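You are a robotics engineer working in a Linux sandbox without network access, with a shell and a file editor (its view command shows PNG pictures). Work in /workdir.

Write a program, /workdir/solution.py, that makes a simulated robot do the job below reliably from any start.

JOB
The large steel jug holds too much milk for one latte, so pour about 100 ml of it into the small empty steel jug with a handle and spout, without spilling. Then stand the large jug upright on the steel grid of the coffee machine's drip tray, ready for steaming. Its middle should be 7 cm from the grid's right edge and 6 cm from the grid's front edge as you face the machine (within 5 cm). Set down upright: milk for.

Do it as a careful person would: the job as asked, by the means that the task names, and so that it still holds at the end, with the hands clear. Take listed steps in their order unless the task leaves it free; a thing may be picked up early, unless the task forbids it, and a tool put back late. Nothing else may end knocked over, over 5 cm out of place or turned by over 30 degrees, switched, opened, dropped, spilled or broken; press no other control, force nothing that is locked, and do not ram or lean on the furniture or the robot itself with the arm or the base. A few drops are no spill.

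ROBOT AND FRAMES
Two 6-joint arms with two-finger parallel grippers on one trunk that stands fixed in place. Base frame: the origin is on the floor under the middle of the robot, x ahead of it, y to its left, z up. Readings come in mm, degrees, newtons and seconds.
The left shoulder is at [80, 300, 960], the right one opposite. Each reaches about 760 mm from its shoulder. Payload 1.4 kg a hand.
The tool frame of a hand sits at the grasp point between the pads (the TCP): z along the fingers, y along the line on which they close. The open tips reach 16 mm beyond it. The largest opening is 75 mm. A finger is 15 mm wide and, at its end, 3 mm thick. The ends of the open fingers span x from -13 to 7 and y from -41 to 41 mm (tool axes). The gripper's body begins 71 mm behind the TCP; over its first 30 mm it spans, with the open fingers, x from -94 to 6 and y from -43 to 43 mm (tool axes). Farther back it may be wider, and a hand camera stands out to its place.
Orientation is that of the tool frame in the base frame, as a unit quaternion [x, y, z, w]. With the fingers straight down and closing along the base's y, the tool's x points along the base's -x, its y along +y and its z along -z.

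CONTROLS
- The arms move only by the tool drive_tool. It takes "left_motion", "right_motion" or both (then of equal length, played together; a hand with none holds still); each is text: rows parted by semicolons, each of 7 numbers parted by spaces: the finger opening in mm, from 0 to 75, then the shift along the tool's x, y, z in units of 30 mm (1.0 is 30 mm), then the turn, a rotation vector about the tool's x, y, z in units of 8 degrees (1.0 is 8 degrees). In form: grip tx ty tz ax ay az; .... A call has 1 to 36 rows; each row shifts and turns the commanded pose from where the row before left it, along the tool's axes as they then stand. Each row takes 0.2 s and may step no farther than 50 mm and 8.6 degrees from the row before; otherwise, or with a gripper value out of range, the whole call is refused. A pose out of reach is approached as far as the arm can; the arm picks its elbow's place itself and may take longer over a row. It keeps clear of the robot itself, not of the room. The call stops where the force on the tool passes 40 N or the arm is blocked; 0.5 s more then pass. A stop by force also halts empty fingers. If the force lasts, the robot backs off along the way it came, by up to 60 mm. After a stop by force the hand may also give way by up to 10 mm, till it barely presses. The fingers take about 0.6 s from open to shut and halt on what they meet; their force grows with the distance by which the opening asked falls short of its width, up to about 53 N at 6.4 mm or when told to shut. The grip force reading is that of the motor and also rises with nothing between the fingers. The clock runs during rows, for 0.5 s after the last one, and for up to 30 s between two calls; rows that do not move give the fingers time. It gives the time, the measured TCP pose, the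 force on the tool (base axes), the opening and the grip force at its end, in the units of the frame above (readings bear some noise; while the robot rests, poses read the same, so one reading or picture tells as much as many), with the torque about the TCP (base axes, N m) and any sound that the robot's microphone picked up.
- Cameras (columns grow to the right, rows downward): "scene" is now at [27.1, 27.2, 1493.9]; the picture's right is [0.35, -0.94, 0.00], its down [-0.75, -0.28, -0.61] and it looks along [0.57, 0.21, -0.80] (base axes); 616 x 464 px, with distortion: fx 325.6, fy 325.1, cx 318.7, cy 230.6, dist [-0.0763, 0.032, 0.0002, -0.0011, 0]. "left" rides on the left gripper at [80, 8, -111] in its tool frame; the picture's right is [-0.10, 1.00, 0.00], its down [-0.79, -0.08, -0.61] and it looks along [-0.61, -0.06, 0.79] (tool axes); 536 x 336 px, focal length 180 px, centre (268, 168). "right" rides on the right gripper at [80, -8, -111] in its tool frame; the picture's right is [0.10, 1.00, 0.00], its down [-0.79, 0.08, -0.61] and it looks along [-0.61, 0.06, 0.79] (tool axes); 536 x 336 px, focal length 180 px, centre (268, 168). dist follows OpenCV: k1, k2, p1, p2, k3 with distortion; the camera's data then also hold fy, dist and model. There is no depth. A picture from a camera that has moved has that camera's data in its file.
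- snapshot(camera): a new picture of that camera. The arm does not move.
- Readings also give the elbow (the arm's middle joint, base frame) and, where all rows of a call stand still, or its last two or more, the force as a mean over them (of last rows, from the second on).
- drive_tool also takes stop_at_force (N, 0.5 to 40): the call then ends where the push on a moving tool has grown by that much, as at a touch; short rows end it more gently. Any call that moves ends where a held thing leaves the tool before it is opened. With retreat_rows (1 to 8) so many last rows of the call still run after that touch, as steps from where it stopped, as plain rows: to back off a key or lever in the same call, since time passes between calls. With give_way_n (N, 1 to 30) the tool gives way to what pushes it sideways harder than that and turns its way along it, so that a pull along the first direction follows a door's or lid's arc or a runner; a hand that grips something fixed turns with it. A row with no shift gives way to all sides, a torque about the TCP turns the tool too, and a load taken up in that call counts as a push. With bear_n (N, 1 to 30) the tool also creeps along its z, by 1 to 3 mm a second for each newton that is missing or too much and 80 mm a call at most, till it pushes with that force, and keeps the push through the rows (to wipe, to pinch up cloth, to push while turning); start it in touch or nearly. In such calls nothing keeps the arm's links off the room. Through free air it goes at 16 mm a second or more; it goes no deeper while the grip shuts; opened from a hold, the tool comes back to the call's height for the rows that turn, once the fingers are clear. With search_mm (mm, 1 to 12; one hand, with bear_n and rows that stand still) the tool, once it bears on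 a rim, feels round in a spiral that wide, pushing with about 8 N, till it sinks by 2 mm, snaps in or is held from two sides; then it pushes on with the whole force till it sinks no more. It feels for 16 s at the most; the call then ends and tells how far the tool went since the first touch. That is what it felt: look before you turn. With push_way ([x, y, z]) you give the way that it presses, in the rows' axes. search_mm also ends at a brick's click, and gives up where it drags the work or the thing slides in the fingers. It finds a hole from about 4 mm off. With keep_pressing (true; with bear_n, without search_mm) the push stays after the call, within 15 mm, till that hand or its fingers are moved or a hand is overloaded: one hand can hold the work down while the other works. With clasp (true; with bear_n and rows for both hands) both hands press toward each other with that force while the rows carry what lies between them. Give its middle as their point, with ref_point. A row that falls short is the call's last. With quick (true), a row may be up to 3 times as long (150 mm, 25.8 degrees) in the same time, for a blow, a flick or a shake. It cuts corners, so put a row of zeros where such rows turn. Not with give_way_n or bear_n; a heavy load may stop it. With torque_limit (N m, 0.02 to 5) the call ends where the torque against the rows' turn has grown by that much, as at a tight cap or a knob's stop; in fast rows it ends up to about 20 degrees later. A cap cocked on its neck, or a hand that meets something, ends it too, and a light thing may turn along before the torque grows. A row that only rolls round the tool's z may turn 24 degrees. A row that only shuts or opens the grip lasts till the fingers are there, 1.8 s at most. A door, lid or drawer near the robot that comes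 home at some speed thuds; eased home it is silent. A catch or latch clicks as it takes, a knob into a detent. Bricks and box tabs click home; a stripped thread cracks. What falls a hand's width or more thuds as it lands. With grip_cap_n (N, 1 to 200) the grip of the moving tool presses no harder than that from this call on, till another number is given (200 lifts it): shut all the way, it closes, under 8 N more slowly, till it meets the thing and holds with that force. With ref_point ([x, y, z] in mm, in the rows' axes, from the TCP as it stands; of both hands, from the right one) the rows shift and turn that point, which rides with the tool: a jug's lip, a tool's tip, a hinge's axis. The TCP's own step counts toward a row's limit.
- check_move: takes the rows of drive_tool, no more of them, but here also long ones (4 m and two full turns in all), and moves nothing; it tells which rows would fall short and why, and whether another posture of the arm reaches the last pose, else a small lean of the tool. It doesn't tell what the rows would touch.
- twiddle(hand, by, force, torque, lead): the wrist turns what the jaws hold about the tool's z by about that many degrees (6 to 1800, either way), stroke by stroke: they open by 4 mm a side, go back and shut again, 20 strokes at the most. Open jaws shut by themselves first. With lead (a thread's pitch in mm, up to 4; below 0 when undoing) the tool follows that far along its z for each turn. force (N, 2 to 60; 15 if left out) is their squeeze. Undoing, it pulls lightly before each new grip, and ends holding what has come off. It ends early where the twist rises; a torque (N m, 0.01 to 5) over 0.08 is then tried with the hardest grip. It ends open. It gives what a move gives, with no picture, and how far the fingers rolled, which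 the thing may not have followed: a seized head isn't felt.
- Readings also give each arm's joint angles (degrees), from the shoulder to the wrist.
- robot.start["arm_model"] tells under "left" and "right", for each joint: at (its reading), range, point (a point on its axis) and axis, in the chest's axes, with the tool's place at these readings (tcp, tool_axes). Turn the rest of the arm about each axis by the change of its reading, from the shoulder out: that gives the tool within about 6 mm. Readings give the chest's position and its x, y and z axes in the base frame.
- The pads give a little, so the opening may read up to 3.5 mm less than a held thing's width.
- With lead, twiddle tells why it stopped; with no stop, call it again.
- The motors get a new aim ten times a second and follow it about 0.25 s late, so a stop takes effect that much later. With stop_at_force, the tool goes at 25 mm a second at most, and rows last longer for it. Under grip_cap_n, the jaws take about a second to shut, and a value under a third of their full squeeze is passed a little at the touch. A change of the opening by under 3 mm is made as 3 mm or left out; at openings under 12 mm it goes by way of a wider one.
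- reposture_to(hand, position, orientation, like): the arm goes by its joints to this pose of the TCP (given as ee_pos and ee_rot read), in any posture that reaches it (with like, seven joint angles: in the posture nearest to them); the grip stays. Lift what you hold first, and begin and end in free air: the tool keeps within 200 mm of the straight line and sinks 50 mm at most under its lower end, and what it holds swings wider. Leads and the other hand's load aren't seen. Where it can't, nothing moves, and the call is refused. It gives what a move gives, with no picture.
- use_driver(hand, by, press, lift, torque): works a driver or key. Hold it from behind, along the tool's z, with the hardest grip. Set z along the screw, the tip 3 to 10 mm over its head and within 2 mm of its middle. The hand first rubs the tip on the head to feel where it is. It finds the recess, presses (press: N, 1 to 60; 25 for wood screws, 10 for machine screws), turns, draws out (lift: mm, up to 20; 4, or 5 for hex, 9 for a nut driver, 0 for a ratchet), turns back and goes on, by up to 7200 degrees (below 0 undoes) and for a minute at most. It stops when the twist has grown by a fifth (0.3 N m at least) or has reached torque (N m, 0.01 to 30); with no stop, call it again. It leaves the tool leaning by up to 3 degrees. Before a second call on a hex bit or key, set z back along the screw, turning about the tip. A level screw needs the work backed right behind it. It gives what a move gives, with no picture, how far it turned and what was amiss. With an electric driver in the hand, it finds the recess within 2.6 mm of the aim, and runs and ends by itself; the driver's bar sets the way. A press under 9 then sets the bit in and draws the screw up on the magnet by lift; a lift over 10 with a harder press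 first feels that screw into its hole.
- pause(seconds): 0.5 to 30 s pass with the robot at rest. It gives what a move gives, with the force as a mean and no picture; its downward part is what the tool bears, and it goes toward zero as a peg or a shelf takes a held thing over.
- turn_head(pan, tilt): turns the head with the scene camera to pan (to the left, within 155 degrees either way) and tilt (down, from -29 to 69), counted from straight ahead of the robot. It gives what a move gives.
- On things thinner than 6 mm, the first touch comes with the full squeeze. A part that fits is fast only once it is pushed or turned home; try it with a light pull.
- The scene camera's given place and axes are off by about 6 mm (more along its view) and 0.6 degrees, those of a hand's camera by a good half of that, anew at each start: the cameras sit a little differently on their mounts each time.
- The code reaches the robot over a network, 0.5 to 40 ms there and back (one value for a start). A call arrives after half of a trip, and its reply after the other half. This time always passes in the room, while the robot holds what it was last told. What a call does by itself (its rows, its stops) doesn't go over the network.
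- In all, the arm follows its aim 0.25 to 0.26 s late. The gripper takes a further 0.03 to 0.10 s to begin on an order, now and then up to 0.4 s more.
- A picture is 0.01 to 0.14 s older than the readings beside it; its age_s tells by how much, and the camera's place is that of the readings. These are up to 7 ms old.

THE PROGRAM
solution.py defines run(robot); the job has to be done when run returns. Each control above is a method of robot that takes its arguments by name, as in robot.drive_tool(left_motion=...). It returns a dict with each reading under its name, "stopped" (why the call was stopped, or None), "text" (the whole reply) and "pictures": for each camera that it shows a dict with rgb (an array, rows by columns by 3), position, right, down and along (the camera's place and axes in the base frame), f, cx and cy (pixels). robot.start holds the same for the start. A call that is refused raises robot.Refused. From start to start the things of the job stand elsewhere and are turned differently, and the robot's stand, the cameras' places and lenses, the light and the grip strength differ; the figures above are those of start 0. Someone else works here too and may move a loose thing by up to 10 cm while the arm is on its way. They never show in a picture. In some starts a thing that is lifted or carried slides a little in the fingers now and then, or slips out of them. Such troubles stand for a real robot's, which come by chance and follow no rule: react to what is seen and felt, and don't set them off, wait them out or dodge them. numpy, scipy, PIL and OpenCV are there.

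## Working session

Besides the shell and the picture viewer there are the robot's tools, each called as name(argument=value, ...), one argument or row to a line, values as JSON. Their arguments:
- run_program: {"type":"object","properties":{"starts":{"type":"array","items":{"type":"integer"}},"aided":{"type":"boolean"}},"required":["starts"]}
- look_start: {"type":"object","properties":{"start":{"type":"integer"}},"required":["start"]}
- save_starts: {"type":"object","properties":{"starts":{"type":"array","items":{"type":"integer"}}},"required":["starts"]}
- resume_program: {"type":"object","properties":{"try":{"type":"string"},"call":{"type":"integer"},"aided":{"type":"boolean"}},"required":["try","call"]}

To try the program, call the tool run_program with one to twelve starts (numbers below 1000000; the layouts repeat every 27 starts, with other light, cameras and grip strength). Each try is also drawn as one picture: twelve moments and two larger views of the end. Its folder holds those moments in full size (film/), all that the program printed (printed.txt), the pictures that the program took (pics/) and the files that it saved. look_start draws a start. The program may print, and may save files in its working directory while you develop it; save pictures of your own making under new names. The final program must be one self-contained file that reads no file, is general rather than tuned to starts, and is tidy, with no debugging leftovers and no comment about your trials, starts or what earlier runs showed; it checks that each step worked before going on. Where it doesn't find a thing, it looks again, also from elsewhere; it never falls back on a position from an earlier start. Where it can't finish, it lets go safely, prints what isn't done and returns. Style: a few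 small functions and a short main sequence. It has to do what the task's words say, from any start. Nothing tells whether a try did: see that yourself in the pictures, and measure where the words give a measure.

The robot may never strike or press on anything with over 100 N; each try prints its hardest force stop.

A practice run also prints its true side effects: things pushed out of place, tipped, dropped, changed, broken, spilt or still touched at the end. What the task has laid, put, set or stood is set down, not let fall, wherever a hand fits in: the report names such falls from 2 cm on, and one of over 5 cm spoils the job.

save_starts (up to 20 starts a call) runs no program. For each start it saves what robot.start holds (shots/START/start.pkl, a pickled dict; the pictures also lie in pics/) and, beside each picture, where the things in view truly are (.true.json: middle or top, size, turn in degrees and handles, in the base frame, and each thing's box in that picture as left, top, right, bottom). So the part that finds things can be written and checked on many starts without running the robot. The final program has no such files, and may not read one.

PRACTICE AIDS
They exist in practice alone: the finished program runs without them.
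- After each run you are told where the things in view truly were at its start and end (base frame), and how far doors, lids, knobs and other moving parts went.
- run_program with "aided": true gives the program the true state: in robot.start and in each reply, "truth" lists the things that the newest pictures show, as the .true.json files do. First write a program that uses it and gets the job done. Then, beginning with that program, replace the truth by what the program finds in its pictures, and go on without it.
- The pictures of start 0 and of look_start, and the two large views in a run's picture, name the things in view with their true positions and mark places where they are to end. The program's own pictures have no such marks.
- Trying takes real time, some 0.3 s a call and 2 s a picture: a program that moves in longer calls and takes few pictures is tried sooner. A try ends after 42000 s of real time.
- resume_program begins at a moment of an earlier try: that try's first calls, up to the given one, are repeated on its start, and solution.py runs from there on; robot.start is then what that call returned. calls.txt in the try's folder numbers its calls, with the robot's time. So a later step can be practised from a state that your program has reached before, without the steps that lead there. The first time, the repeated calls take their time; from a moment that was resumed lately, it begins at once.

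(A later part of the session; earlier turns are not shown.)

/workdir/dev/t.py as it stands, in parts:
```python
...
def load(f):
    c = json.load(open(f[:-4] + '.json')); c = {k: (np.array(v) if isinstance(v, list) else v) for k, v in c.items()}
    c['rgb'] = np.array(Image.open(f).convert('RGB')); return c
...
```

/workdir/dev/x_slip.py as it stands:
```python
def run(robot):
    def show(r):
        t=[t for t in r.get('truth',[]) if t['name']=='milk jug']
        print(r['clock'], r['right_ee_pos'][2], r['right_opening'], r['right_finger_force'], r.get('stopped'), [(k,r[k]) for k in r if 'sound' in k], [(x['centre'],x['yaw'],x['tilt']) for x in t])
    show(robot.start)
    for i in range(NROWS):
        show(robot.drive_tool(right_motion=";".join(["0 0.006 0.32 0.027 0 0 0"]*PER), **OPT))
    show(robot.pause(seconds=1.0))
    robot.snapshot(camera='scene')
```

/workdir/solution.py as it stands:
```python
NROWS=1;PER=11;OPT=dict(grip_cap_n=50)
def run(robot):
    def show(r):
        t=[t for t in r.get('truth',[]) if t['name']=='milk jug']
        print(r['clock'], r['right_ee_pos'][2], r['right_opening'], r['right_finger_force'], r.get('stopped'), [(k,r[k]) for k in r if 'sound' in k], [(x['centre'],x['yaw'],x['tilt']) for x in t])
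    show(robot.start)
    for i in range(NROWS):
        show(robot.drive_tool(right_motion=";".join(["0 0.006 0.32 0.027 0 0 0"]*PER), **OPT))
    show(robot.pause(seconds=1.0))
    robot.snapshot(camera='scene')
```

```bash
cd /workdir; cat > dev/sp.py <<'E'
import sys,glob
from PIL import Image
runs=sys.argv[1:]
W=Image.new('RGB',(600*min(3,len(runs)),560*((len(runs)+2)//3)))
for i,r in enumerate(runs):
    f=sorted(glob.glob(f'/workdir/runs/{r}*/pics/*scene.png'))[-1]
    W.paste(Image.open(f).crop((310,150,550,374)).resize((600,560),Image.LANCZOS),(600*(i%3),560*(i//3)))
W.save('/tmp/a.png')
E
python3 dev/sp.py 016 017
```

```text
(no output)
```

View /tmp/a.png

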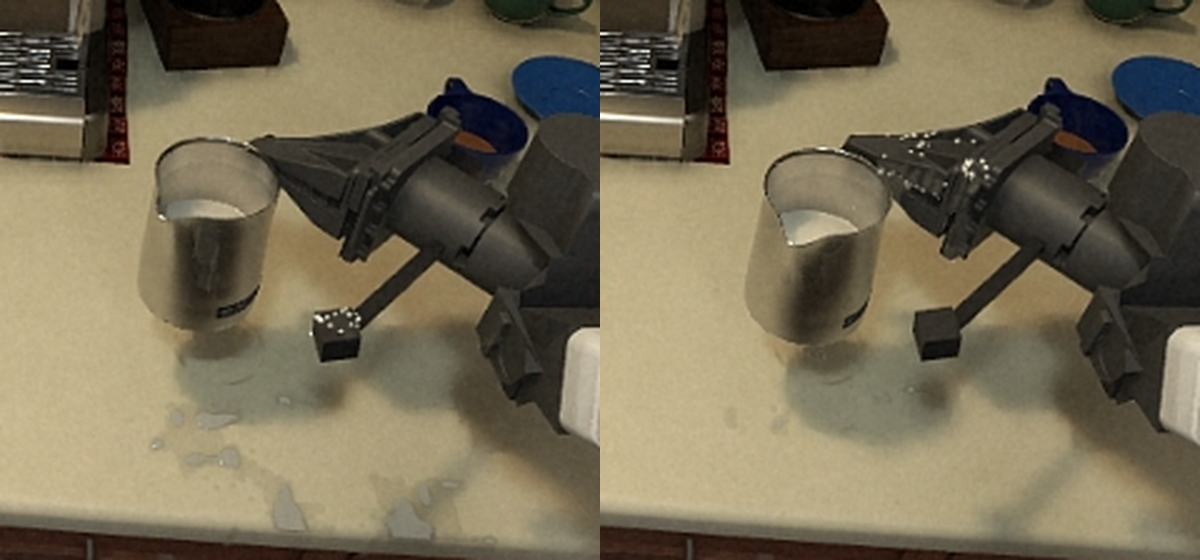

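```bash
cd /workdir; (echo "NROWS=1;PER=11;OPT=dict(grip_cap_n=28)"; cat dev/x_slip.py) > solution.py
```

```text
(no output)
```

resume_program(
  try="015_start11",
  call=14,
  aided=true,
)

```text
start 11: the program ran to its end; ended at 38 s after 3 calls; force stops 0; side effects: milk jug tipped; spilled 22 ml or g; milk jug is still touched; something was spilt; picture: runs/018_start11/film.png
truly, at the start (base frame, mm): milk jug middle [463.0, -100.0, 955.0], turned -46.0 degrees; small milk jug middle [500.0, 172.0, 945.0], turned 152.0 degrees; brewing spot top [792.0, 72.0, 961.0], turned -90.0 degrees; top coffee cabinet drawer middle [555.0, 50.0, 771.0], slid to 0.0 (shut 0.0, open 475.0); tumbler middle [735.0, 360.0, 946.0], turned -90.0 degrees
truly, at the end (base frame, mm): milk jug middle [472.0, -122.0, 1043.0], turned -21.0 degrees; small milk jug middle [500.0, 172.0, 945.0], turned 152.0 degrees; brewing spot top [792.0, 72.0, 961.0], turned -90.0 degrees; steam wand middle [757.0, 4.0, 1097.0], turned to -0.0 degrees (shut 0.0, open 45.0); two-cup button middle [749.0, 24.0, 1180.0], slid to -0.0 (shut 0.0, open 2.0); one-cup button middle [749.0, 55.0, 1180.0], slid to -0.0 (shut 0.0, open 2.0); program button middle [749.0, 86.0, 1180.0], slid to -0.0 (shut 0.0, open 2.0); steam dial middle [818.0, -26.0, 1185.0], turned to 0.0 degrees (shut 0.0, open 60.0); dose dial middle [743.0, 131.0, 1176.0], turned to 60.0 degrees (shut 0.0, open 60.0); top coffee cabinet drawer middle [555.0, 50.0, 771.0], slid to 0.0 (shut 0.0, open 475.0); grind button middle [746.0, 174.0, 1168.0], slid to -0.0 (shut 0.0, open 2.0); drip tray middle [774.0, 131.0, 935.0], turned -90.0 degrees; blue latte cup middle [747.0, -400.0, 932.0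], turned 0.0 degrees; power button middle [752.0, 174.0, 1192.0], slid to -0.0 (shut 0.0, open 2.0); espresso cup middle [835.0, 25.0, 1263.0], turned -150.0 degrees; drip grid middle [790.0, 131.0, 959.0], turned -90.0 degrees
truly, parts that move: top coffee cabinet drawer slides from 0 (shut) to 475 (open) mm: 0 at the start, 0 to 0 on the way, 0 at the end; steam wand turns from 0 (shut) to 45 (open) degrees: -0 at the start, -0 to -0 on the way, -0 at the end; two-cup button slides from 0 (shut) to 2 (open) mm: -0 at the start, -0 to -0 on the way, -0 at the end; one-cup button slides from 0 (shut) to 2 (open) mm: -0 at the start, -0 to -0 on the way, -0 at the end; program button slides from 0 (shut) to 2 (open) mm: -0 at the start, -0 to -0 on the way, -0 at the end; steam dial turns from 0 (shut) to 60 (open) degrees: 0 at the start, 0 to 0 on the way, 0 at the end; dose dial turns from 0 (shut) to 60 (open) degrees: 60 at the start, 60 to 60 on the way, 60 at the end; second coffee cabinet drawer slides from 0 (shut) to 475 (open) mm: 0 at the start, 0 to 0 on the way, 0 at the end
33.8 1031.7 2.9 56.1 None [] [([462.0, -99.0, 964.0], -45.0, 2)]
36.5 1136.1 13.5 29.2 None [] [([472.0, -122.0, 1043.0], -21.0, 37)]
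38.0 1136.0 13.5 29.6 None [] [([472.0, -122.0, 1043.0], -21.0, 37)]
```

```bash
cd /workdir; (echo "NROWS=11;PER=1;OPT=dict(grip_cap_n=28)"; cat dev/x_slip.py) > solution.py
```

```text
(no output)
```

resume_program(
  try="015_start11",
  call=14,
  aided=true,
)

```text
start 11: the program ran to its end; ended at 45 s after 13 calls; force stops 0; side effects: spilled 8 ml or g; milk jug is still touched; something was spilt; picture: runs/019_start11/film.png
truly, at the start (base frame, mm): milk jug middle [463.0, -100.0, 955.0], turned -46.0 degrees; small milk jug middle [500.0, 172.0, 945.0], turned 152.0 degrees; brewing spot top [792.0, 72.0, 961.0], turned -90.0 degrees; top coffee cabinet drawer middle [555.0, 50.0, 771.0], slid to 0.0 (shut 0.0, open 475.0); tumbler middle [735.0, 360.0, 946.0], turned -90.0 degrees
truly, at the end (base frame, mm): milk jug middle [461.0, -112.0, 1047.0], turned -21.0 degrees; small milk jug middle [500.0, 172.0, 945.0], turned 152.0 degrees; brewing spot top [792.0, 72.0, 961.0], turned -90.0 degrees; steam wand middle [757.0, 4.0, 1097.0], turned to -0.0 degrees (shut 0.0, open 45.0); two-cup button middle [749.0, 24.0, 1180.0], slid to -0.0 (shut 0.0, open 2.0); one-cup button middle [749.0, 55.0, 1180.0], slid to -0.0 (shut 0.0, open 2.0); program button middle [749.0, 86.0, 1180.0], slid to -0.0 (shut 0.0, open 2.0); steam dial middle [818.0, -26.0, 1185.0], turned to 0.0 degrees (shut 0.0, open 60.0); dose dial middle [743.0, 131.0, 1176.0], turned to 60.0 degrees (shut 0.0, open 60.0); top coffee cabinet drawer middle [555.0, 50.0, 771.0], slid to 0.0 (shut 0.0, open 475.0); grind button middle [746.0, 174.0, 1168.0], slid to -0.0 (shut 0.0, open 2.0); drip tray middle [774.0, 131.0, 935.0], turned -90.0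 degrees; power button middle [752.0, 174.0, 1192.0], slid to -0.0 (shut 0.0, open 2.0); blue latte cup middle [747.0, -400.0, 932.0], turned 0.0 degrees; espresso cup middle [835.0, 25.0, 1263.0], turned -150.0 degrees; drip grid middle [790.0, 131.0, 959.0], turned -90.0 degrees
truly, parts that move: top coffee cabinet drawer slides from 0 (shut) to 475 (open) mm: 0 at the start, 0 to 0 on the way, 0 at the end; steam wand turns from 0 (shut) to 45 (open) degrees: -0 at the start, -0 to -0 on the way, -0 at the end; two-cup button slides from 0 (shut) to 2 (open) mm: -0 at the start, -0 to -0 on the way, -0 at the end; one-cup button slides from 0 (shut) to 2 (open) mm: -0 at the start, -0 to -0 on the way, -0 at the end; program button slides from 0 (shut) to 2 (open) mm: -0 at the start, -0 to -0 on the way, -0 at the end; steam dial turns from 0 (shut) to 60 (open) degrees: 0 at the start, 0 to 0 on the way, 0 at the end; dose dial turns from 0 (shut) to 60 (open) degrees: 60 at the start, 60 to 60 on the way, 60 at the end; second coffee cabinet drawer slides from 0 (shut) to 475 (open) mm: 0 at the start, 0 to 0 on the way, 0 at the end
33.8 1031.7 2.9 56.1 None [] [([462.0, -99.0, 964.0], -45.0, 2)]
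35.0 1042.1 2.9 28.3 None [] [([462.0, -99.0, 974.0], -45.0, 2)]
36.6 1058.1 11.2 21.6 None [] [([464.0, -112.0, 970.0], -22.0, 26)]
37.4 1060.9 10.8 25.3 None [] [([461.0, -111.0, 974.0], -21.0, 25)]
38.1 1071.0 10.8 25.1 None [] [([461.0, -111.0, 984.0], -21.0, 25)]
38.9 1081.2 10.8 24.9 None [] [([462.0, -112.0, 994.0], -21.0, 25)]
39.6 1089.4 10.8 24.7 None [] [([461.0, -112.0, 1002.0], -21.0, 25)]
40.4 1098.8 10.8 25.2 None [] [([462.0, -112.0, 1011.0], -21.0, 25)]
41.1 1107.5 10.8 24.9 None [] [([461.0, -112.0, 1020.0], -21.0, 25)]
41.8 1117.4 10.8 25.2 None [] [([462.0, -112.0, 1030.0], -21.0, 25)]
42.6 1127.2 10.8 25.0 None [] [([462.0, -112.0, 1039.0], -21.0, 25)]
43.3 1135.5 10.8 25.3 None [] [([462.0, -112.0, 1047.0], -21.0, 24)]
44.8 1135.5 10.8 24.8 None [] [([461.0, -112.0, 1047.0], -21.0, 24)]
```

```bash
cd /workdir; python3 dev/sp.py 017 018 019
```

```text
(no output)
```

View /tmp/a.png

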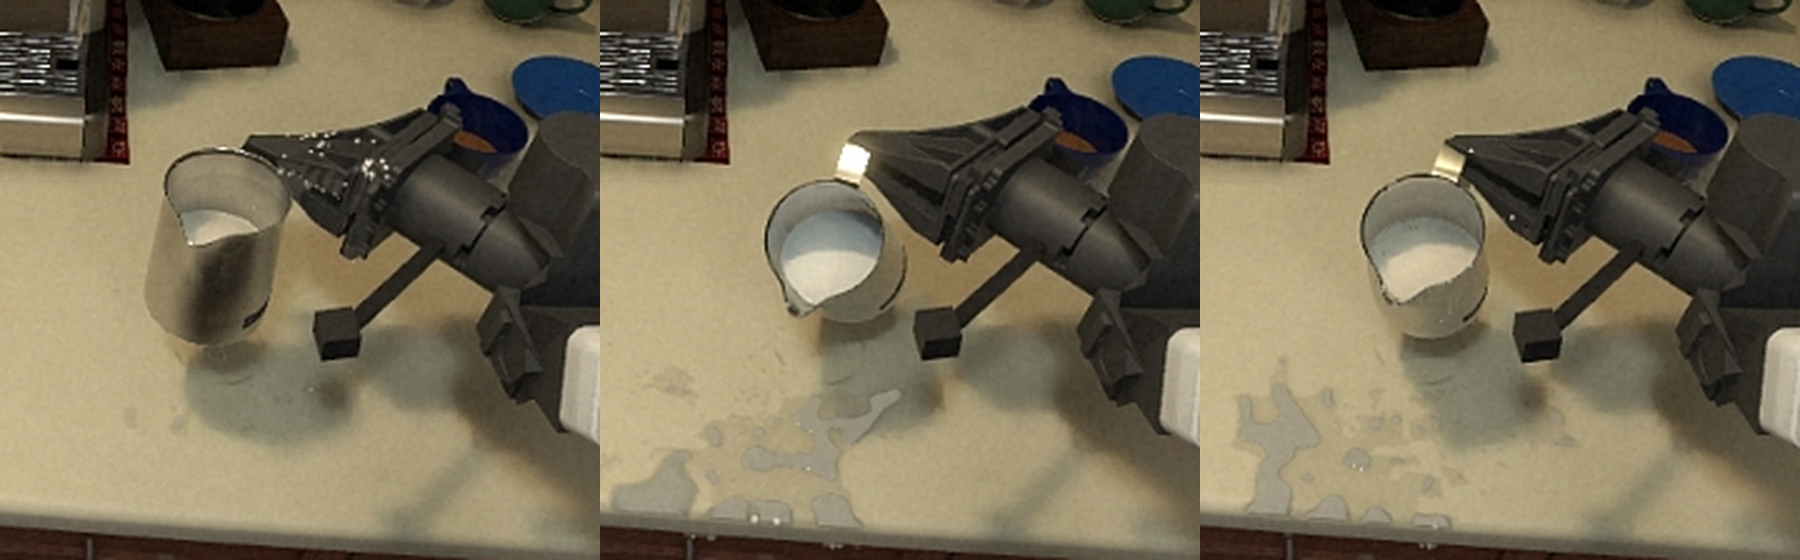

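```bash
cd /workdir; (echo "NROWS=1;PER=11;OPT=dict()"; cat dev/x_slip.py) > solution.py
```

```text
(no output)
```

resume_program(
  try="015_start11",
  call=14,
)

```text
start 11: the program ran to its end; ended at 38 s after 3 calls; force stops 0; side effects: spilled 7 ml or g; milk jug is still touched; something was spilt; picture: runs/020_start11/film.png
truly, at the start (base frame, mm): milk jug middle [463.0, -100.0, 955.0], turned -46.0 degrees; small milk jug middle [500.0, 172.0, 945.0], turned 152.0 degrees; brewing spot top [792.0, 72.0, 961.0], turned -90.0 degrees; top coffee cabinet drawer middle [555.0, 50.0, 771.0], slid to 0.0 (shut 0.0, open 475.0); tumbler middle [735.0, 360.0, 946.0], turned -90.0 degrees
truly, at the end (base frame, mm): milk jug middle [450.0, -100.0, 1069.0], turned -27.0 degrees; small milk jug middle [500.0, 172.0, 945.0], turned 152.0 degrees; brewing spot top [792.0, 72.0, 961.0], turned -90.0 degrees; steam wand middle [757.0, 4.0, 1097.0], turned to -0.0 degrees (shut 0.0, open 45.0); two-cup button middle [749.0, 24.0, 1180.0], slid to -0.0 (shut 0.0, open 2.0); one-cup button middle [749.0, 55.0, 1180.0], slid to -0.0 (shut 0.0, open 2.0); program button middle [749.0, 86.0, 1180.0], slid to -0.0 (shut 0.0, open 2.0); steam dial middle [818.0, -26.0, 1185.0], turned to 0.0 degrees (shut 0.0, open 60.0); dose dial middle [743.0, 131.0, 1176.0], turned to 60.0 degrees (shut 0.0, open 60.0); top coffee cabinet drawer middle [555.0, 50.0, 771.0], slid to 0.0 (shut 0.0, open 475.0); grind button middle [746.0, 174.0, 1168.0], slid to -0.0 (shut 0.0, open 2.0); drip tray middle [774.0, 131.0, 935.0], turned -90.0 degrees; power button middle [752.0, 174.0, 1192.0], slid to -0.0 (shut 0.0, open 2.0); blue latte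 cup middle [747.0, -400.0, 932.0], turned 0.0 degrees; espresso cup middle [835.0, 25.0, 1263.0], turned -150.0 degrees; drip grid middle [790.0, 131.0, 959.0], turned -90.0 degrees
truly, parts that move: top coffee cabinet drawer slides from 0 (shut) to 475 (open) mm: 0 at the start, 0 to 0 on the way, 0 at the end; steam wand turns from 0 (shut) to 45 (open) degrees: -0 at the start, -0 to -0 on the way, -0 at the end; two-cup button slides from 0 (shut) to 2 (open) mm: -0 at the start, -0 to -0 on the way, -0 at the end; one-cup button slides from 0 (shut) to 2 (open) mm: -0 at the start, -0 to -0 on the way, -0 at the end; program button slides from 0 (shut) to 2 (open) mm: -0 at the start, -0 to -0 on the way, -0 at the end; steam dial turns from 0 (shut) to 60 (open) degrees: 0 at the start, 0 to 0 on the way, 0 at the end; dose dial turns from 0 (shut) to 60 (open) degrees: 60 at the start, 60 to 60 on the way, 60 at the end; second coffee cabinet drawer slides from 0 (shut) to 475 (open) mm: 0 at the start, 0 to 0 on the way, 0 at the end
33.8 1031.7 2.9 56.1 None [] []
36.5 1137.4 2.9 55.8 None [] []
38.0 1137.6 2.9 56.2 None [] []
```

```bash
cd /workdir; (echo "NROWS=1;PER=11;OPT=dict(grip_cap_n=42)"; cat dev/x_slip.py) > solution.py
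```

```text
(no output)
```

resume_program(
  try="015_start11",
  call=14,
)

```text
start 11: the program ran to its end; ended at 38 s after 3 calls; force stops 0; side effects: milk jug is still touched; picture: runs/021_start11/film.png
truly, at the start (base frame, mm): milk jug middle [463.0, -100.0, 955.0], turned -46.0 degrees; small milk jug middle [500.0, 172.0, 945.0], turned 152.0 degrees; brewing spot top [792.0, 72.0, 961.0], turned -90.0 degrees; top coffee cabinet drawer middle [555.0, 50.0, 771.0], slid to 0.0 (shut 0.0, open 475.0); tumbler middle [735.0, 360.0, 946.0], turned -90.0 degrees
truly, at the end (base frame, mm): milk jug middle [448.0, -100.0, 1069.0], turned -26.0 degrees; small milk jug middle [500.0, 172.0, 945.0], turned 152.0 degrees; brewing spot top [792.0, 72.0, 961.0], turned -90.0 degrees; steam wand middle [757.0, 4.0, 1097.0], turned to -0.0 degrees (shut 0.0, open 45.0); two-cup button middle [749.0, 24.0, 1180.0], slid to -0.0 (shut 0.0, open 2.0); one-cup button middle [749.0, 55.0, 1180.0], slid to -0.0 (shut 0.0, open 2.0); program button middle [749.0, 86.0, 1180.0], slid to -0.0 (shut 0.0, open 2.0); steam dial middle [818.0, -26.0, 1185.0], turned to 0.0 degrees (shut 0.0, open 60.0); dose dial middle [743.0, 131.0, 1176.0], turned to 60.0 degrees (shut 0.0, open 60.0); top coffee cabinet drawer middle [555.0, 50.0, 771.0], slid to 0.0 (shut 0.0, open 475.0); grind button middle [746.0, 174.0, 1168.0], slid to -0.0 (shut 0.0, open 2.0); drip tray middle [774.0, 131.0, 935.0], turned -90.0 degrees; power button middle [752.0, 174.0, 1192.0], slid to -0.0 (shut 0.0, open 2.0); blue latte cup middle [747.0, -400.0, 932.0], turned 0.0 degrees; espresso cup middle [835.0, 25.0, 1263.0], turned -150.0 degrees; drip grid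 middle [790.0, 131.0, 959.0], turned -90.0 degrees
truly, parts that move: top coffee cabinet drawer slides from 0 (shut) to 475 (open) mm: 0 at the start, 0 to 0 on the way, 0 at the end; steam wand turns from 0 (shut) to 45 (open) degrees: -0 at the start, -0 to -0 on the way, -0 at the end; two-cup button slides from 0 (shut) to 2 (open) mm: -0 at the start, -0 to -0 on the way, -0 at the end; one-cup button slides from 0 (shut) to 2 (open) mm: -0 at the start, -0 to -0 on the way, -0 at the end; program button slides from 0 (shut) to 2 (open) mm: -0 at the start, -0 to -0 on the way, -0 at the end; steam dial turns from 0 (shut) to 60 (open) degrees: 0 at the start, 0 to 0 on the way, 0 at the end; dose dial turns from 0 (shut) to 60 (open) degrees: 60 at the start, 60 to 60 on the way, 60 at the end; second coffee cabinet drawer slides from 0 (shut) to 475 (open) mm: 0 at the start, 0 to 0 on the way, 0 at the end
33.8 1031.7 2.9 56.1 None [] []
36.5 1138.2 2.9 47.4 None [] []
38.0 1138.1 2.9 47.8 None [] []
```

```bash
cd /workdir; python3 dev/sp.py 017 020 021
```

```text
(no output)
```

View /tmp/a.png

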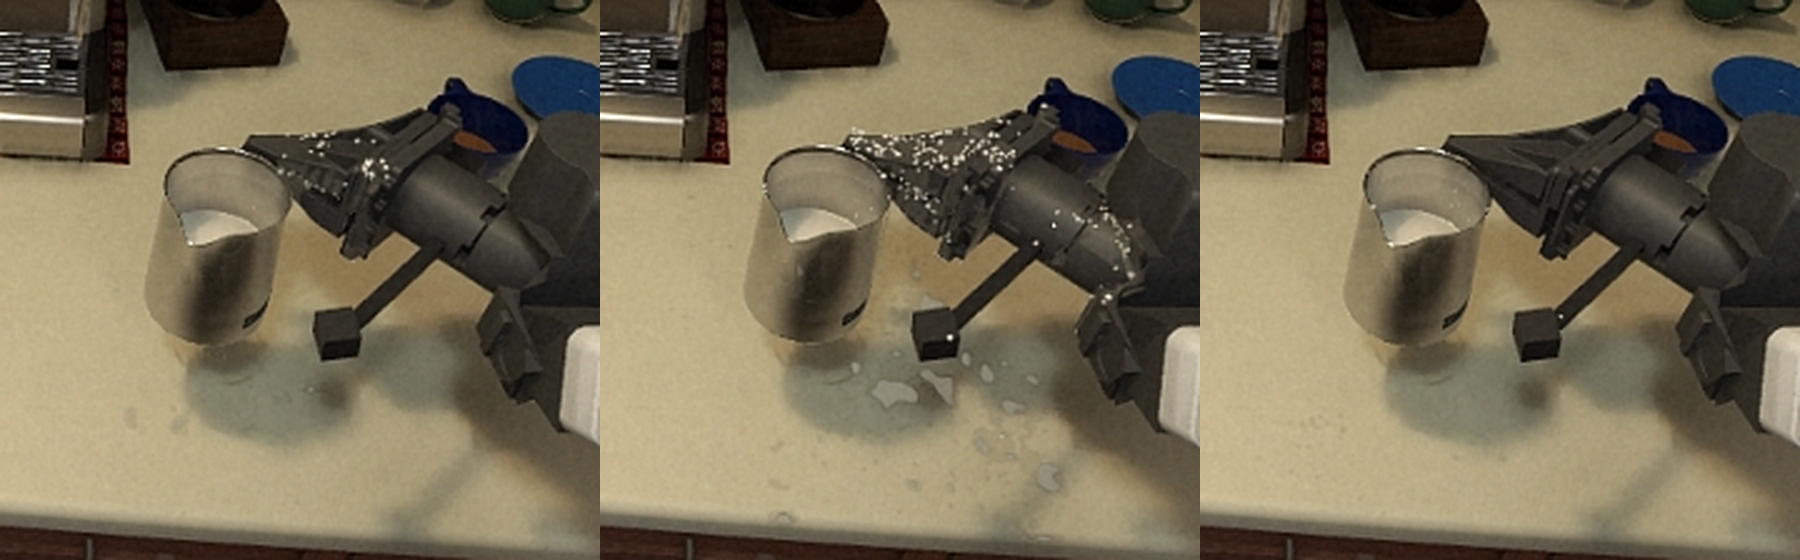

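```bash
cd /workdir; (echo "NROWS=11;PER=1;OPT=dict(grip_cap_n=42)"; cat dev/x_slip.py) > solution.py; cd dev; python3 - <<'E'
import pickle
L=[e for e in pickle.load(open('../runs/013_start22/log.pkl','rb')) if 'r' in e]
print(L[16]['kw']); print([e['out'] for e in pickle.load(open('../runs/013_start22/log.pkl','rb')) if e['call']=='<milk_volume'])
E
sed -n 14,18p ../runs/013_start22/calls.txt
```

```text
{'left_motion': '0.00000 0.02061 -0.31858 0.00940 0.00196 0.00013 0.00003;0.00000 0.02060 -0.31840 0.00904 0.00191 0.00012 0.00003;0.00000 0.02059 -0.31817 0.00867 0.00185 0.00012 0.00003;0.00000 0.02058 -0.31791 0.00831 0.00178 0.00012 0.00003;0.00000 0.02056 -0.31760 0.00796 0.00171 0.00011 0.00003;0.00000 0.02055 -0.31725 0.00761 0.00163 0.00011 0.00003;0.00000 0.02053 -0.31686 0.00727 0.00154 0.00010 0.00002;0.00000 0.02051 -0.31644 0.00694 0.00145 0.00009 0.00002;0.00000 0.02048 -0.31598 0.00662 0.00136 0.00009 0.00002;0.00000 0.02045 -0.31550 0.00632 0.00126 0.00008 0.00002;0.00000 0.02043 -0.31498 0.00603 0.00116 0.00008 0.00002'}
[(np.float64(257.048), np.float64(0.1300432864621146)), (np.float64(228.704), np.float64(0.13294610466260767)), (np.float64(165.072), np.float64(0.15022203436705722))]
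14 29.6 s drive_tool
15 31.4 s drive_tool
16 34.5 s drive_tool
17 37.2 s drive_tool
18 40.8 s drive_tool
```

resume_program(
  try="015_start11",
  call=14,
)

```text
start 11: the program ran to its end; ended at 45 s after 13 calls; force stops 0; side effects: spilled 3 ml or g; milk jug is still touched; something was spilt; picture: runs/022_start11/film.png
truly, at the start (base frame, mm): milk jug middle [463.0, -100.0, 955.0], turned -46.0 degrees; small milk jug middle [500.0, 172.0, 945.0], turned 152.0 degrees; brewing spot top [792.0, 72.0, 961.0], turned -90.0 degrees; top coffee cabinet drawer middle [555.0, 50.0, 771.0], slid to 0.0 (shut 0.0, open 475.0); tumbler middle [735.0, 360.0, 946.0], turned -90.0 degrees
truly, at the end (base frame, mm): milk jug middle [455.0, -101.0, 1039.0], turned -33.0 degrees; small milk jug middle [500.0, 172.0, 945.0], turned 152.0 degrees; brewing spot top [792.0, 72.0, 961.0], turned -90.0 degrees; steam wand middle [757.0, 4.0, 1097.0], turned to -0.0 degrees (shut 0.0, open 45.0); two-cup button middle [749.0, 24.0, 1180.0], slid to -0.0 (shut 0.0, open 2.0); one-cup button middle [749.0, 55.0, 1180.0], slid to -0.0 (shut 0.0, open 2.0); program button middle [749.0, 86.0, 1180.0], slid to -0.0 (shut 0.0, open 2.0); steam dial middle [818.0, -26.0, 1185.0], turned to 0.0 degrees (shut 0.0, open 60.0); top coffee cabinet drawer middle [555.0, 50.0, 771.0], slid to 0.0 (shut 0.0, open 475.0); dose dial middle [743.0, 131.0, 1176.0], turned to 60.0 degrees (shut 0.0, open 60.0); drip tray middle [774.0, 131.0, 935.0], turned -90.0 degrees; blue latte cup middle [747.0, -400.0, 932.0], turned 0.0 degrees; grind button middle [746.0, 174.0, 1168.0], slid to -0.0 (shut 0.0, open 2.0); power button middle [752.0, 174.0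, 1192.0], slid to -0.0 (shut 0.0, open 2.0); drip grid middle [790.0, 131.0, 959.0], turned -90.0 degrees; espresso cup middle [835.0, 25.0, 1263.0], turned -150.0 degrees
truly, parts that move: top coffee cabinet drawer slides from 0 (shut) to 475 (open) mm: 0 at the start, 0 to 0 on the way, 0 at the end; steam wand turns from 0 (shut) to 45 (open) degrees: -0 at the start, -0 to -0 on the way, -0 at the end; two-cup button slides from 0 (shut) to 2 (open) mm: -0 at the start, -0 to -0 on the way, -0 at the end; one-cup button slides from 0 (shut) to 2 (open) mm: -0 at the start, -0 to -0 on the way, -0 at the end; program button slides from 0 (shut) to 2 (open) mm: -0 at the start, -0 to -0 on the way, -0 at the end; steam dial turns from 0 (shut) to 60 (open) degrees: 0 at the start, 0 to 0 on the way, 0 at the end; dose dial turns from 0 (shut) to 60 (open) degrees: 60 at the start, 60 to 60 on the way, 60 at the end; second coffee cabinet drawer slides from 0 (shut) to 475 (open) mm: 0 at the start, 0 to 0 on the way, 0 at the end
33.8 1031.7 2.9 56.1 None [] []
34.5 1042.7 2.9 55.8 None [] []
36.5 1035.8 2.9 56.2 stopped in row 1 (right hand): the held thing left the tool; the commanded pose is now the measured one [] []
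37.2 1031.5 2.9 56.1 None [] []
37.9 1041.6 2.9 55.7 None [] []
38.7 1050.4 2.9 55.7 None [] []
39.4 1060.2 2.9 55.8 None [] []
40.1 1069.1 2.9 55.5 None [] []
40.9 1077.8 2.9 56.3 None [] []
41.6 1087.3 2.9 55.5 None [] []
42.4 1096.7 2.9 55.8 None [] []
43.1 1106.3 2.9 55.7 None [] []
44.6 1106.2 2.9 55.8 None [] []
```

```bash
cd /workdir; cat > dev/mkx.py <<'E'
import pickle,sys
run,a,b,cap=sys.argv[1],int(sys.argv[2]),int(sys.argv[3]),float(sys.argv[4]); sub=int(sys.argv[5]) if len(sys.argv)>5 else 1
L=[e for e in pickle.load(open(f'/workdir/runs/{run}/log.pkl','rb')) if 'r' in e]
K=[dict(e['kw']) for e in L[a:b]]
if sub>1:
    k=list(K[-1])[0]; rows=[[float(x) for x in r.split()] for r in K[-1][k].split(';')]
    K[-1][k]=';'.join([' '.join(f'{x/sub:.5f}' for x in r) for r in rows for _ in range(sub)][:36])
if cap: K[0]['grip_cap_n']=cap
open('/workdir/solution.py','w').write(f'''K={K!r}
def run(robot):
    for k in K:
        r=robot.drive_tool(**k); h=list(k)[0][:-7]
        print(r['clock'], r[h+'_ee_pos'][2], r[h+'_opening'], r[h+'_finger_force'], r.get('stopped'))
    robot.pause(seconds=1.0)
    robot.snapshot(camera='scene')
''')
E
python3 dev/mkx.py 015_start11 12 15 42
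```

```text
(no output)
```

resume_program(
  try="015_start11",
  call=12,
)

```text
start 11: the program ran to its end; ended at 38 s after 5 calls; force stops 0; side effects: milk jug is still touched; something was spilt; picture: runs/023_start11/film.png
truly, at the start (base frame, mm): milk jug middle [463.0, -100.0, 955.0], turned -46.0 degrees; small milk jug middle [500.0, 172.0, 945.0], turned 152.0 degrees; brewing spot top [792.0, 72.0, 961.0], turned -90.0 degrees; top coffee cabinet drawer middle [555.0, 50.0, 771.0], slid to 0.0 (shut 0.0, open 475.0); tumbler middle [735.0, 360.0, 946.0], turned -90.0 degrees
truly, at the end (base frame, mm): milk jug middle [456.0, -116.0, 980.0], turned -18.0 degrees; small milk jug middle [500.0, 172.0, 945.0], turned 152.0 degrees; brewing spot top [792.0, 72.0, 961.0], turned -90.0 degrees; steam wand middle [757.0, 4.0, 1097.0], turned to -0.0 degrees (shut 0.0, open 45.0); top coffee cabinet drawer middle [555.0, 50.0, 771.0], slid to 0.0 (shut 0.0, open 475.0); two-cup button middle [749.0, 24.0, 1180.0], slid to -0.0 (shut 0.0, open 2.0); one-cup button middle [749.0, 55.0, 1180.0], slid to -0.0 (shut 0.0, open 2.0); program button middle [749.0, 86.0, 1180.0], slid to -0.0 (shut 0.0, open 2.0); steam dial middle [818.0, -26.0, 1185.0], turned to 0.0 degrees (shut 0.0, open 60.0); drip tray middle [774.0, 131.0, 935.0], turned -90.0 degrees; blue latte cup middle [747.0, -400.0, 932.0], turned 0.0 degrees; dose dial middle [743.0, 131.0, 1176.0], turned to 60.0 degrees (shut 0.0, open 60.0); drip grid middle [790.0, 131.0, 959.0], turned -90.0 degrees; grind button middle [746.0, 174.0, 1168.0], slid to -0.0 (shut 0.0, open 2.0); power button middle [752.0, 174.0, 1192.0], slid to -0.0 (shut 0.0, open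 2.0); espresso cup middle [835.0, 25.0, 1263.0], turned -150.0 degrees
truly, parts that move: top coffee cabinet drawer slides from 0 (shut) to 475 (open) mm: 0 at the start, 0 to 0 on the way, 0 at the end; steam wand turns from 0 (shut) to 45 (open) degrees: -0 at the start, -0 to -0 on the way, -0 at the end; two-cup button slides from 0 (shut) to 2 (open) mm: -0 at the start, -0 to -0 on the way, -0 at the end; one-cup button slides from 0 (shut) to 2 (open) mm: -0 at the start, -0 to -0 on the way, -0 at the end; program button slides from 0 (shut) to 2 (open) mm: -0 at the start, -0 to -0 on the way, -0 at the end; steam dial turns from 0 (shut) to 60 (open) degrees: 0 at the start, 0 to 0 on the way, 0 at the end; dose dial turns from 0 (shut) to 60 (open) degrees: 60 at the start, 60 to 60 on the way, 60 at the end; grind button slides from 0 (shut) to 2 (open) mm: -0 at the start, -0 to -0 on the way, -0 at the end
31.2 1019.8 2.9 55.6 None
34.5 1033.2 2.9 56.6 None
36.6 1064.0 10.3 42.1 stopped in row 6 (right hand): the held thing left the tool; the commanded pose is now the measured one
```

```bash
cd /workdir; python3 dev/mkx.py 013_start22 14 17 42
```

```text
(no output)
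```

resume_program(
  try="013_start22",
  call=14,
)

```text
start 22: the program ran to its end; ended at 40 s after 5 calls; force stops 0; side effects: milk jug is still touched; picture: runs/024_start22/film.png
truly, at the start (base frame, mm): milk jug middle [571.0, 6.0, 955.0], turned 68.0 degrees; small milk jug middle [483.0, 317.0, 945.0], turned 11.0 degrees; brewing spot top [792.0, 122.0, 961.0], turned -90.0 degrees; top coffee cabinet drawer middle [555.0, 100.0, 771.0], slid to 0.0 (shut 0.0, open 475.0)
truly, at the end (base frame, mm): milk jug middle [570.0, 8.0, 1071.0], turned 65.0 degrees; small milk jug middle [483.0, 317.0, 945.0], turned 11.0 degrees; steam wand middle [757.0, 54.0, 1097.0], turned to -0.0 degrees (shut 0.0, open 45.0); two-cup button middle [749.0, 74.0, 1180.0], slid to -0.0 (shut 0.0, open 2.0); one-cup button middle [749.0, 105.0, 1180.0], slid to -0.0 (shut 0.0, open 2.0); program button middle [749.0, 136.0, 1180.0], slid to -0.0 (shut 0.0, open 2.0); dose dial middle [743.0, 181.0, 1176.0], turned to 60.0 degrees (shut 0.0, open 60.0); grind button middle [746.0, 224.0, 1168.0], slid to -0.0 (shut 0.0, open 2.0); steam dial middle [818.0, 24.0, 1185.0], turned to 0.0 degrees (shut 0.0, open 60.0); power button middle [752.0, 224.0, 1192.0], slid to -0.0 (shut 0.0, open 2.0); drip tray middle [774.0, 181.0, 935.0], turned -90.0 degrees; drip grid middle [790.0, 181.0, 959.0], turned -90.0 degrees; espresso cup middle [835.0, 75.0, 1263.0], turned -150.0 degrees; dosing cup middle [807.0, 251.0, 1001.0], turned -90.0 degrees; espresso machine middle [871.0, 181.0, 1080.0], turned -90.0 degrees; top coffee cabinet drawer middle [555.0, 100.0, 771.0], slid to 0.0 (shut 0.0, open 475.0)
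truly, parts that move: top coffee cabinet drawer slides from 0 (shut) to 475 (open) mm: 0 at the start, 0 to 0 on the way, 0 at the end; steam wand turns from 0 (shut) to 45 (open) degrees: -0 at the start, -0 to -0 on the way, -0 at the end; two-cup button slides from 0 (shut) to 2 (open) mm: -0 at the start, -0 to -0 on the way, -0 at the end; one-cup button slides from 0 (shut) to 2 (open) mm: -0 at the start, -0 to -0 on the way, -0 at the end; program button slides from 0 (shut) to 2 (open) mm: -0 at the start, -0 to -0 on the way, -0 at the end; dose dial turns from 0 (shut) to 60 (open) degrees: 60 at the start, 60 to 60 on the way, 60 at the end; grind button slides from 0 (shut) to 2 (open) mm: -0 at the start, -0 to -0 on the way, -0 at the end; power button slides from 0 (shut) to 2 (open) mm: -0 at the start, -0 to -0 on the way, -0 at the end
31.9 982.3 2.8 52.9 None
35.6 1004.9 2.8 46.3 None
38.3 1101.7 2.8 46.1 None
```

```bash
cd /workdir; python3 dev/mkx.py 015_start11 12 15 52
```

```text
(no output)
```

resume_program(
  try="015_start11",
  call=12,
)

```text
start 11: the program ran to its end; ended at 38 s after 5 calls; force stops 0; side effects: milk jug tipped; spilled 17 ml or g; milk jug is still touched; something was spilt; picture: runs/025_start11/film.png
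truly, at the start (base frame, mm): milk jug middle [463.0, -100.0, 955.0], turned -46.0 degrees; small milk jug middle [500.0, 172.0, 945.0], turned 152.0 degrees; brewing spot top [792.0, 72.0, 961.0], turned -90.0 degrees; top coffee cabinet drawer middle [555.0, 50.0, 771.0], slid to 0.0 (shut 0.0, open 475.0); tumbler middle [735.0, 360.0, 946.0], turned -90.0 degrees
truly, at the end (base frame, mm): milk jug middle [486.0, -123.0, 1036.0], turned -32.0 degrees; small milk jug middle [500.0, 172.0, 945.0], turned 152.0 degrees; brewing spot top [792.0, 72.0, 961.0], turned -90.0 degrees; steam wand middle [757.0, 4.0, 1097.0], turned to -0.0 degrees (shut 0.0, open 45.0); two-cup button middle [749.0, 24.0, 1180.0], slid to -0.0 (shut 0.0, open 2.0); one-cup button middle [749.0, 55.0, 1180.0], slid to -0.0 (shut 0.0, open 2.0); program button middle [749.0, 86.0, 1180.0], slid to -0.0 (shut 0.0, open 2.0); steam dial middle [818.0, -26.0, 1185.0], turned to 0.0 degrees (shut 0.0, open 60.0); dose dial middle [743.0, 131.0, 1176.0], turned to 60.0 degrees (shut 0.0, open 60.0); top coffee cabinet drawer middle [555.0, 50.0, 771.0], slid to 0.0 (shut 0.0, open 475.0); grind button middle [746.0, 174.0, 1168.0], slid to -0.0 (shut 0.0, open 2.0); drip tray middle [774.0, 131.0, 935.0], turned -90.0 degrees; blue latte cup middle [747.0, -400.0, 932.0], turned 0.0 degrees; power button middle [752.0, 174.0, 1192.0], slid to -0.0 (shut 0.0, open 2.0); espresso cup middle [835.0, 25.0, 1263.0], turned -150.0 degrees; drip grid middle [790.0, 131.0, 959.0], turned -90.0 degrees
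truly, parts that move: top coffee cabinet drawer slides from 0 (shut) to 475 (open) mm: 0 at the start, 0 to 0 on the way, 0 at the end; steam wand turns from 0 (shut) to 45 (open) degrees: -0 at the start, -0 to -0 on the way, -0 at the end; two-cup button slides from 0 (shut) to 2 (open) mm: -0 at the start, -0 to -0 on the way, -0 at the end; one-cup button slides from 0 (shut) to 2 (open) mm: -0 at the start, -0 to -0 on the way, -0 at the end; program button slides from 0 (shut) to 2 (open) mm: -0 at the start, -0 to -0 on the way, -0 at the end; steam dial turns from 0 (shut) to 60 (open) degrees: 0 at the start, 0 to 0 on the way, 0 at the end; dose dial turns from 0 (shut) to 60 (open) degrees: 60 at the start, 60 to 60 on the way, 60 at the end; second coffee cabinet drawer slides from 0 (shut) to 475 (open) mm: 0 at the start, 0 to 0 on the way, 0 at the end
30.2 1019.8 2.9 55.6 None
33.5 1032.7 2.9 56.0 None
36.3 1133.2 13.5 55.9 None
```

```bash
cd /workdir; python3 dev/mkx.py 015_start11 12 15 52 3
```

```text
(no output)
```

resume_program(
  try="015_start11",
  call=12,
)

```text
start 11: the program ran to its end; ended at 42 s after 5 calls; force stops 0; side effects: milk jug is still touched; picture: runs/026_start11/film.png
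truly, at the start (base frame, mm): milk jug middle [463.0, -100.0, 955.0], turned -46.0 degrees; small milk jug middle [500.0, 172.0, 945.0], turned 152.0 degrees; brewing spot top [792.0, 72.0, 961.0], turned -90.0 degrees; top coffee cabinet drawer middle [555.0, 50.0, 771.0], slid to 0.0 (shut 0.0, open 475.0); tumbler middle [735.0, 360.0, 946.0], turned -90.0 degrees
truly, at the end (base frame, mm): milk jug middle [460.0, -98.0, 1066.0], turned -44.0 degrees; small milk jug middle [500.0, 172.0, 945.0], turned 152.0 degrees; brewing spot top [792.0, 72.0, 961.0], turned -90.0 degrees; steam wand middle [757.0, 4.0, 1097.0], turned to -0.0 degrees (shut 0.0, open 45.0); two-cup button middle [749.0, 24.0, 1180.0], slid to -0.0 (shut 0.0, open 2.0); one-cup button middle [749.0, 55.0, 1180.0], slid to -0.0 (shut 0.0, open 2.0); program button middle [749.0, 86.0, 1180.0], slid to -0.0 (shut 0.0, open 2.0); steam dial middle [818.0, -26.0, 1185.0], turned to 0.0 degrees (shut 0.0, open 60.0); dose dial middle [743.0, 131.0, 1176.0], turned to 60.0 degrees (shut 0.0, open 60.0); top coffee cabinet drawer middle [555.0, 50.0, 771.0], slid to 0.0 (shut 0.0, open 475.0); grind button middle [746.0, 174.0, 1168.0], slid to -0.0 (shut 0.0, open 2.0); drip tray middle [774.0, 131.0, 935.0], turned -90.0 degrees; blue latte cup middle [747.0, -400.0, 932.0], turned 0.0 degrees; power button middle [752.0, 174.0, 1192.0], slid to -0.0 (shut 0.0, open 2.0); espresso cup middle [835.0, 25.0, 1263.0], turned -150.0 degrees; drip grid middle [790.0, 131.0, 959.0], turned -90.0 degrees
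truly, parts that move: top coffee cabinet drawer slides from 0 (shut) to 475 (open) mm: 0 at the start, 0 to 0 on the way, 0 at the end; steam wand turns from 0 (shut) to 45 (open) degrees: -0 at the start, -0 to -0 on the way, -0 at the end; two-cup button slides from 0 (shut) to 2 (open) mm: -0 at the start, -0 to -0 on the way, -0 at the end; one-cup button slides from 0 (shut) to 2 (open) mm: -0 at the start, -0 to -0 on the way, -0 at the end; program button slides from 0 (shut) to 2 (open) mm: -0 at the start, -0 to -0 on the way, -0 at the end; steam dial turns from 0 (shut) to 60 (open) degrees: 0 at the start, 0 to 0 on the way, 0 at the end; dose dial turns from 0 (shut) to 60 (open) degrees: 60 at the start, 60 to 60 on the way, 60 at the end; second coffee cabinet drawer slides from 0 (shut) to 475 (open) mm: 0 at the start, 0 to 0 on the way, 0 at the end
30.2 1019.8 2.9 55.6 None
33.5 1037.9 2.9 56.0 None
40.7 1135.1 2.9 55.9 None
```

```bash
cd /workdir; python3 dev/sp.py 022 023 025 026; python3 -c "
from PIL import Image; import glob
W=Image.open('/tmp/a.png'); W.paste(Image.open(sorted(glob.glob('runs/024*/pics/*scene.png'))[-1]).crop((180,130,420,354)).resize((600,560),Image.LANCZOS),(600,560)); W.resize((1350,840)).save('/tmp/a.png')"
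```

```text
(no output)
```

View /tmp/a.png

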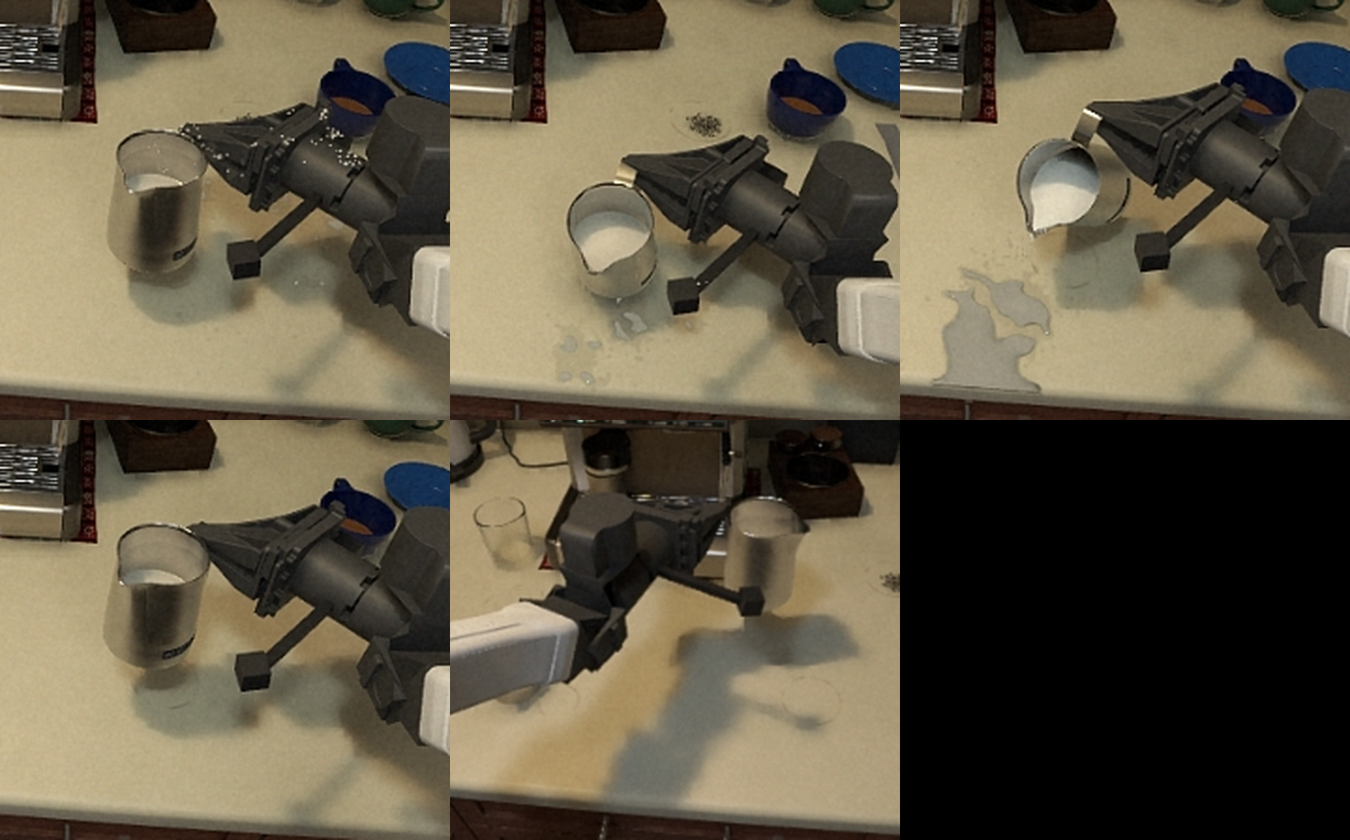

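```bash
cd /workdir; python3 dev/mkx.py 015_start11 12 15 0 4
```

```text
(no output)
```

resume_program(
  try="015_start11",
  call=12,
)

```text
start 11: the program ran to its end; ended at 43 s after 5 calls; force stops 0; side effects: milk jug tipped; spilled 32 ml or g; milk jug is still touched; something was spilt; picture: runs/027_start11/film.png
truly, at the start (base frame, mm): milk jug middle [463.0, -100.0, 955.0], turned -46.0 degrees; small milk jug middle [500.0, 172.0, 945.0], turned 152.0 degrees; brewing spot top [792.0, 72.0, 961.0], turned -90.0 degrees; top coffee cabinet drawer middle [555.0, 50.0, 771.0], slid to 0.0 (shut 0.0, open 475.0); tumbler middle [735.0, 360.0, 946.0], turned -90.0 degrees
truly, at the end (base frame, mm): milk jug middle [487.0, -127.0, 1016.0], turned -25.0 degrees; small milk jug middle [500.0, 172.0, 945.0], turned 152.0 degrees; brewing spot top [792.0, 72.0, 961.0], turned -90.0 degrees; steam wand middle [757.0, 4.0, 1097.0], turned to -0.0 degrees (shut 0.0, open 45.0); two-cup button middle [749.0, 24.0, 1180.0], slid to -0.0 (shut 0.0, open 2.0); one-cup button middle [749.0, 55.0, 1180.0], slid to -0.0 (shut 0.0, open 2.0); program button middle [749.0, 86.0, 1180.0], slid to -0.0 (shut 0.0, open 2.0); steam dial middle [818.0, -26.0, 1185.0], turned to 0.0 degrees (shut 0.0, open 60.0); top coffee cabinet drawer middle [555.0, 50.0, 771.0], slid to 0.0 (shut 0.0, open 475.0); dose dial middle [743.0, 131.0, 1176.0], turned to 60.0 degrees (shut 0.0, open 60.0); drip tray middle [774.0, 131.0, 935.0], turned -90.0 degrees; blue latte cup middle [747.0, -400.0, 932.0], turned 0.0 degrees; grind button middle [746.0, 174.0, 1168.0], slid to -0.0 (shut 0.0, open 2.0); power button middle [752.0, 174.0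, 1192.0], slid to -0.0 (shut 0.0, open 2.0); drip grid middle [790.0, 131.0, 959.0], turned -90.0 degrees; espresso cup middle [835.0, 25.0, 1263.0], turned -150.0 degrees
truly, parts that move: top coffee cabinet drawer slides from 0 (shut) to 475 (open) mm: 0 at the start, 0 to 0 on the way, 0 at the end; steam wand turns from 0 (shut) to 45 (open) degrees: -0 at the start, -0 to -0 on the way, -0 at the end; two-cup button slides from 0 (shut) to 2 (open) mm: -0 at the start, -0 to -0 on the way, -0 at the end; one-cup button slides from 0 (shut) to 2 (open) mm: -0 at the start, -0 to -0 on the way, -0 at the end; program button slides from 0 (shut) to 2 (open) mm: -0 at the start, -0 to -0 on the way, -0 at the end; steam dial turns from 0 (shut) to 60 (open) degrees: 0 at the start, 0 to 0 on the way, 0 at the end; dose dial turns from 0 (shut) to 60 (open) degrees: 60 at the start, 60 to 60 on the way, 60 at the end; second coffee cabinet drawer slides from 0 (shut) to 475 (open) mm: 0 at the start, 0 to 0 on the way, 0 at the end
30.2 1019.8 2.9 55.6 None
33.5 1032.7 2.9 56.0 None
41.3 1113.8 12.7 55.9 None
```

```bash
cd /workdir; python3 dev/mkx.py 015_start11 12 15 0 2
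```

```text
(no output)
```

resume_program(
  try="015_start11",
  call=12,
)

```text
start 11: the program ran to its end; ended at 40 s after 5 calls; force stops 0; side effects: milk jug is still touched; picture: runs/028_start11/film.png
truly, at the start (base frame, mm): milk jug middle [463.0, -100.0, 955.0], turned -46.0 degrees; small milk jug middle [500.0, 172.0, 945.0], turned 152.0 degrees; brewing spot top [792.0, 72.0, 961.0], turned -90.0 degrees; top coffee cabinet drawer middle [555.0, 50.0, 771.0], slid to 0.0 (shut 0.0, open 475.0); tumbler middle [735.0, 360.0, 946.0], turned -90.0 degrees
truly, at the end (base frame, mm): milk jug middle [461.0, -99.0, 1065.0], turned -45.0 degrees; small milk jug middle [500.0, 172.0, 945.0], turned 152.0 degrees; brewing spot top [792.0, 72.0, 961.0], turned -90.0 degrees; steam wand middle [757.0, 4.0, 1097.0], turned to -0.0 degrees (shut 0.0, open 45.0); two-cup button middle [749.0, 24.0, 1180.0], slid to -0.0 (shut 0.0, open 2.0); one-cup button middle [749.0, 55.0, 1180.0], slid to -0.0 (shut 0.0, open 2.0); program button middle [749.0, 86.0, 1180.0], slid to -0.0 (shut 0.0, open 2.0); steam dial middle [818.0, -26.0, 1185.0], turned to 0.0 degrees (shut 0.0, open 60.0); dose dial middle [743.0, 131.0, 1176.0], turned to 60.0 degrees (shut 0.0, open 60.0); top coffee cabinet drawer middle [555.0, 50.0, 771.0], slid to 0.0 (shut 0.0, open 475.0); grind button middle [746.0, 174.0, 1168.0], slid to -0.0 (shut 0.0, open 2.0); drip tray middle [774.0, 131.0, 935.0], turned -90.0 degrees; blue latte cup middle [747.0, -400.0, 932.0], turned 0.0 degrees; power button middle [752.0, 174.0, 1192.0], slid to -0.0 (shut 0.0, open 2.0); espresso cup middle [835.0, 25.0, 1263.0], turned -150.0 degrees; drip grid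 middle [790.0, 131.0, 959.0], turned -90.0 degrees
truly, parts that move: top coffee cabinet drawer slides from 0 (shut) to 475 (open) mm: 0 at the start, 0 to 0 on the way, 0 at the end; steam wand turns from 0 (shut) to 45 (open) degrees: -0 at the start, -0 to -0 on the way, -0 at the end; two-cup button slides from 0 (shut) to 2 (open) mm: -0 at the start, -0 to -0 on the way, -0 at the end; one-cup button slides from 0 (shut) to 2 (open) mm: -0 at the start, -0 to -0 on the way, -0 at the end; program button slides from 0 (shut) to 2 (open) mm: -0 at the start, -0 to -0 on the way, -0 at the end; steam dial turns from 0 (shut) to 60 (open) degrees: 0 at the start, 0 to 0 on the way, 0 at the end; dose dial turns from 0 (shut) to 60 (open) degrees: 60 at the start, 60 to 60 on the way, 60 at the end; second coffee cabinet drawer slides from 0 (shut) to 475 (open) mm: 0 at the start, 0 to 0 on the way, 0 at the end
30.2 1019.8 2.9 55.6 None
33.5 1032.7 2.9 56.0 None
38.5 1134.2 2.9 55.9 None
```

```bash
cd /workdir; python3 dev/sp.py 026 027 028
```

```text
(no output)
```

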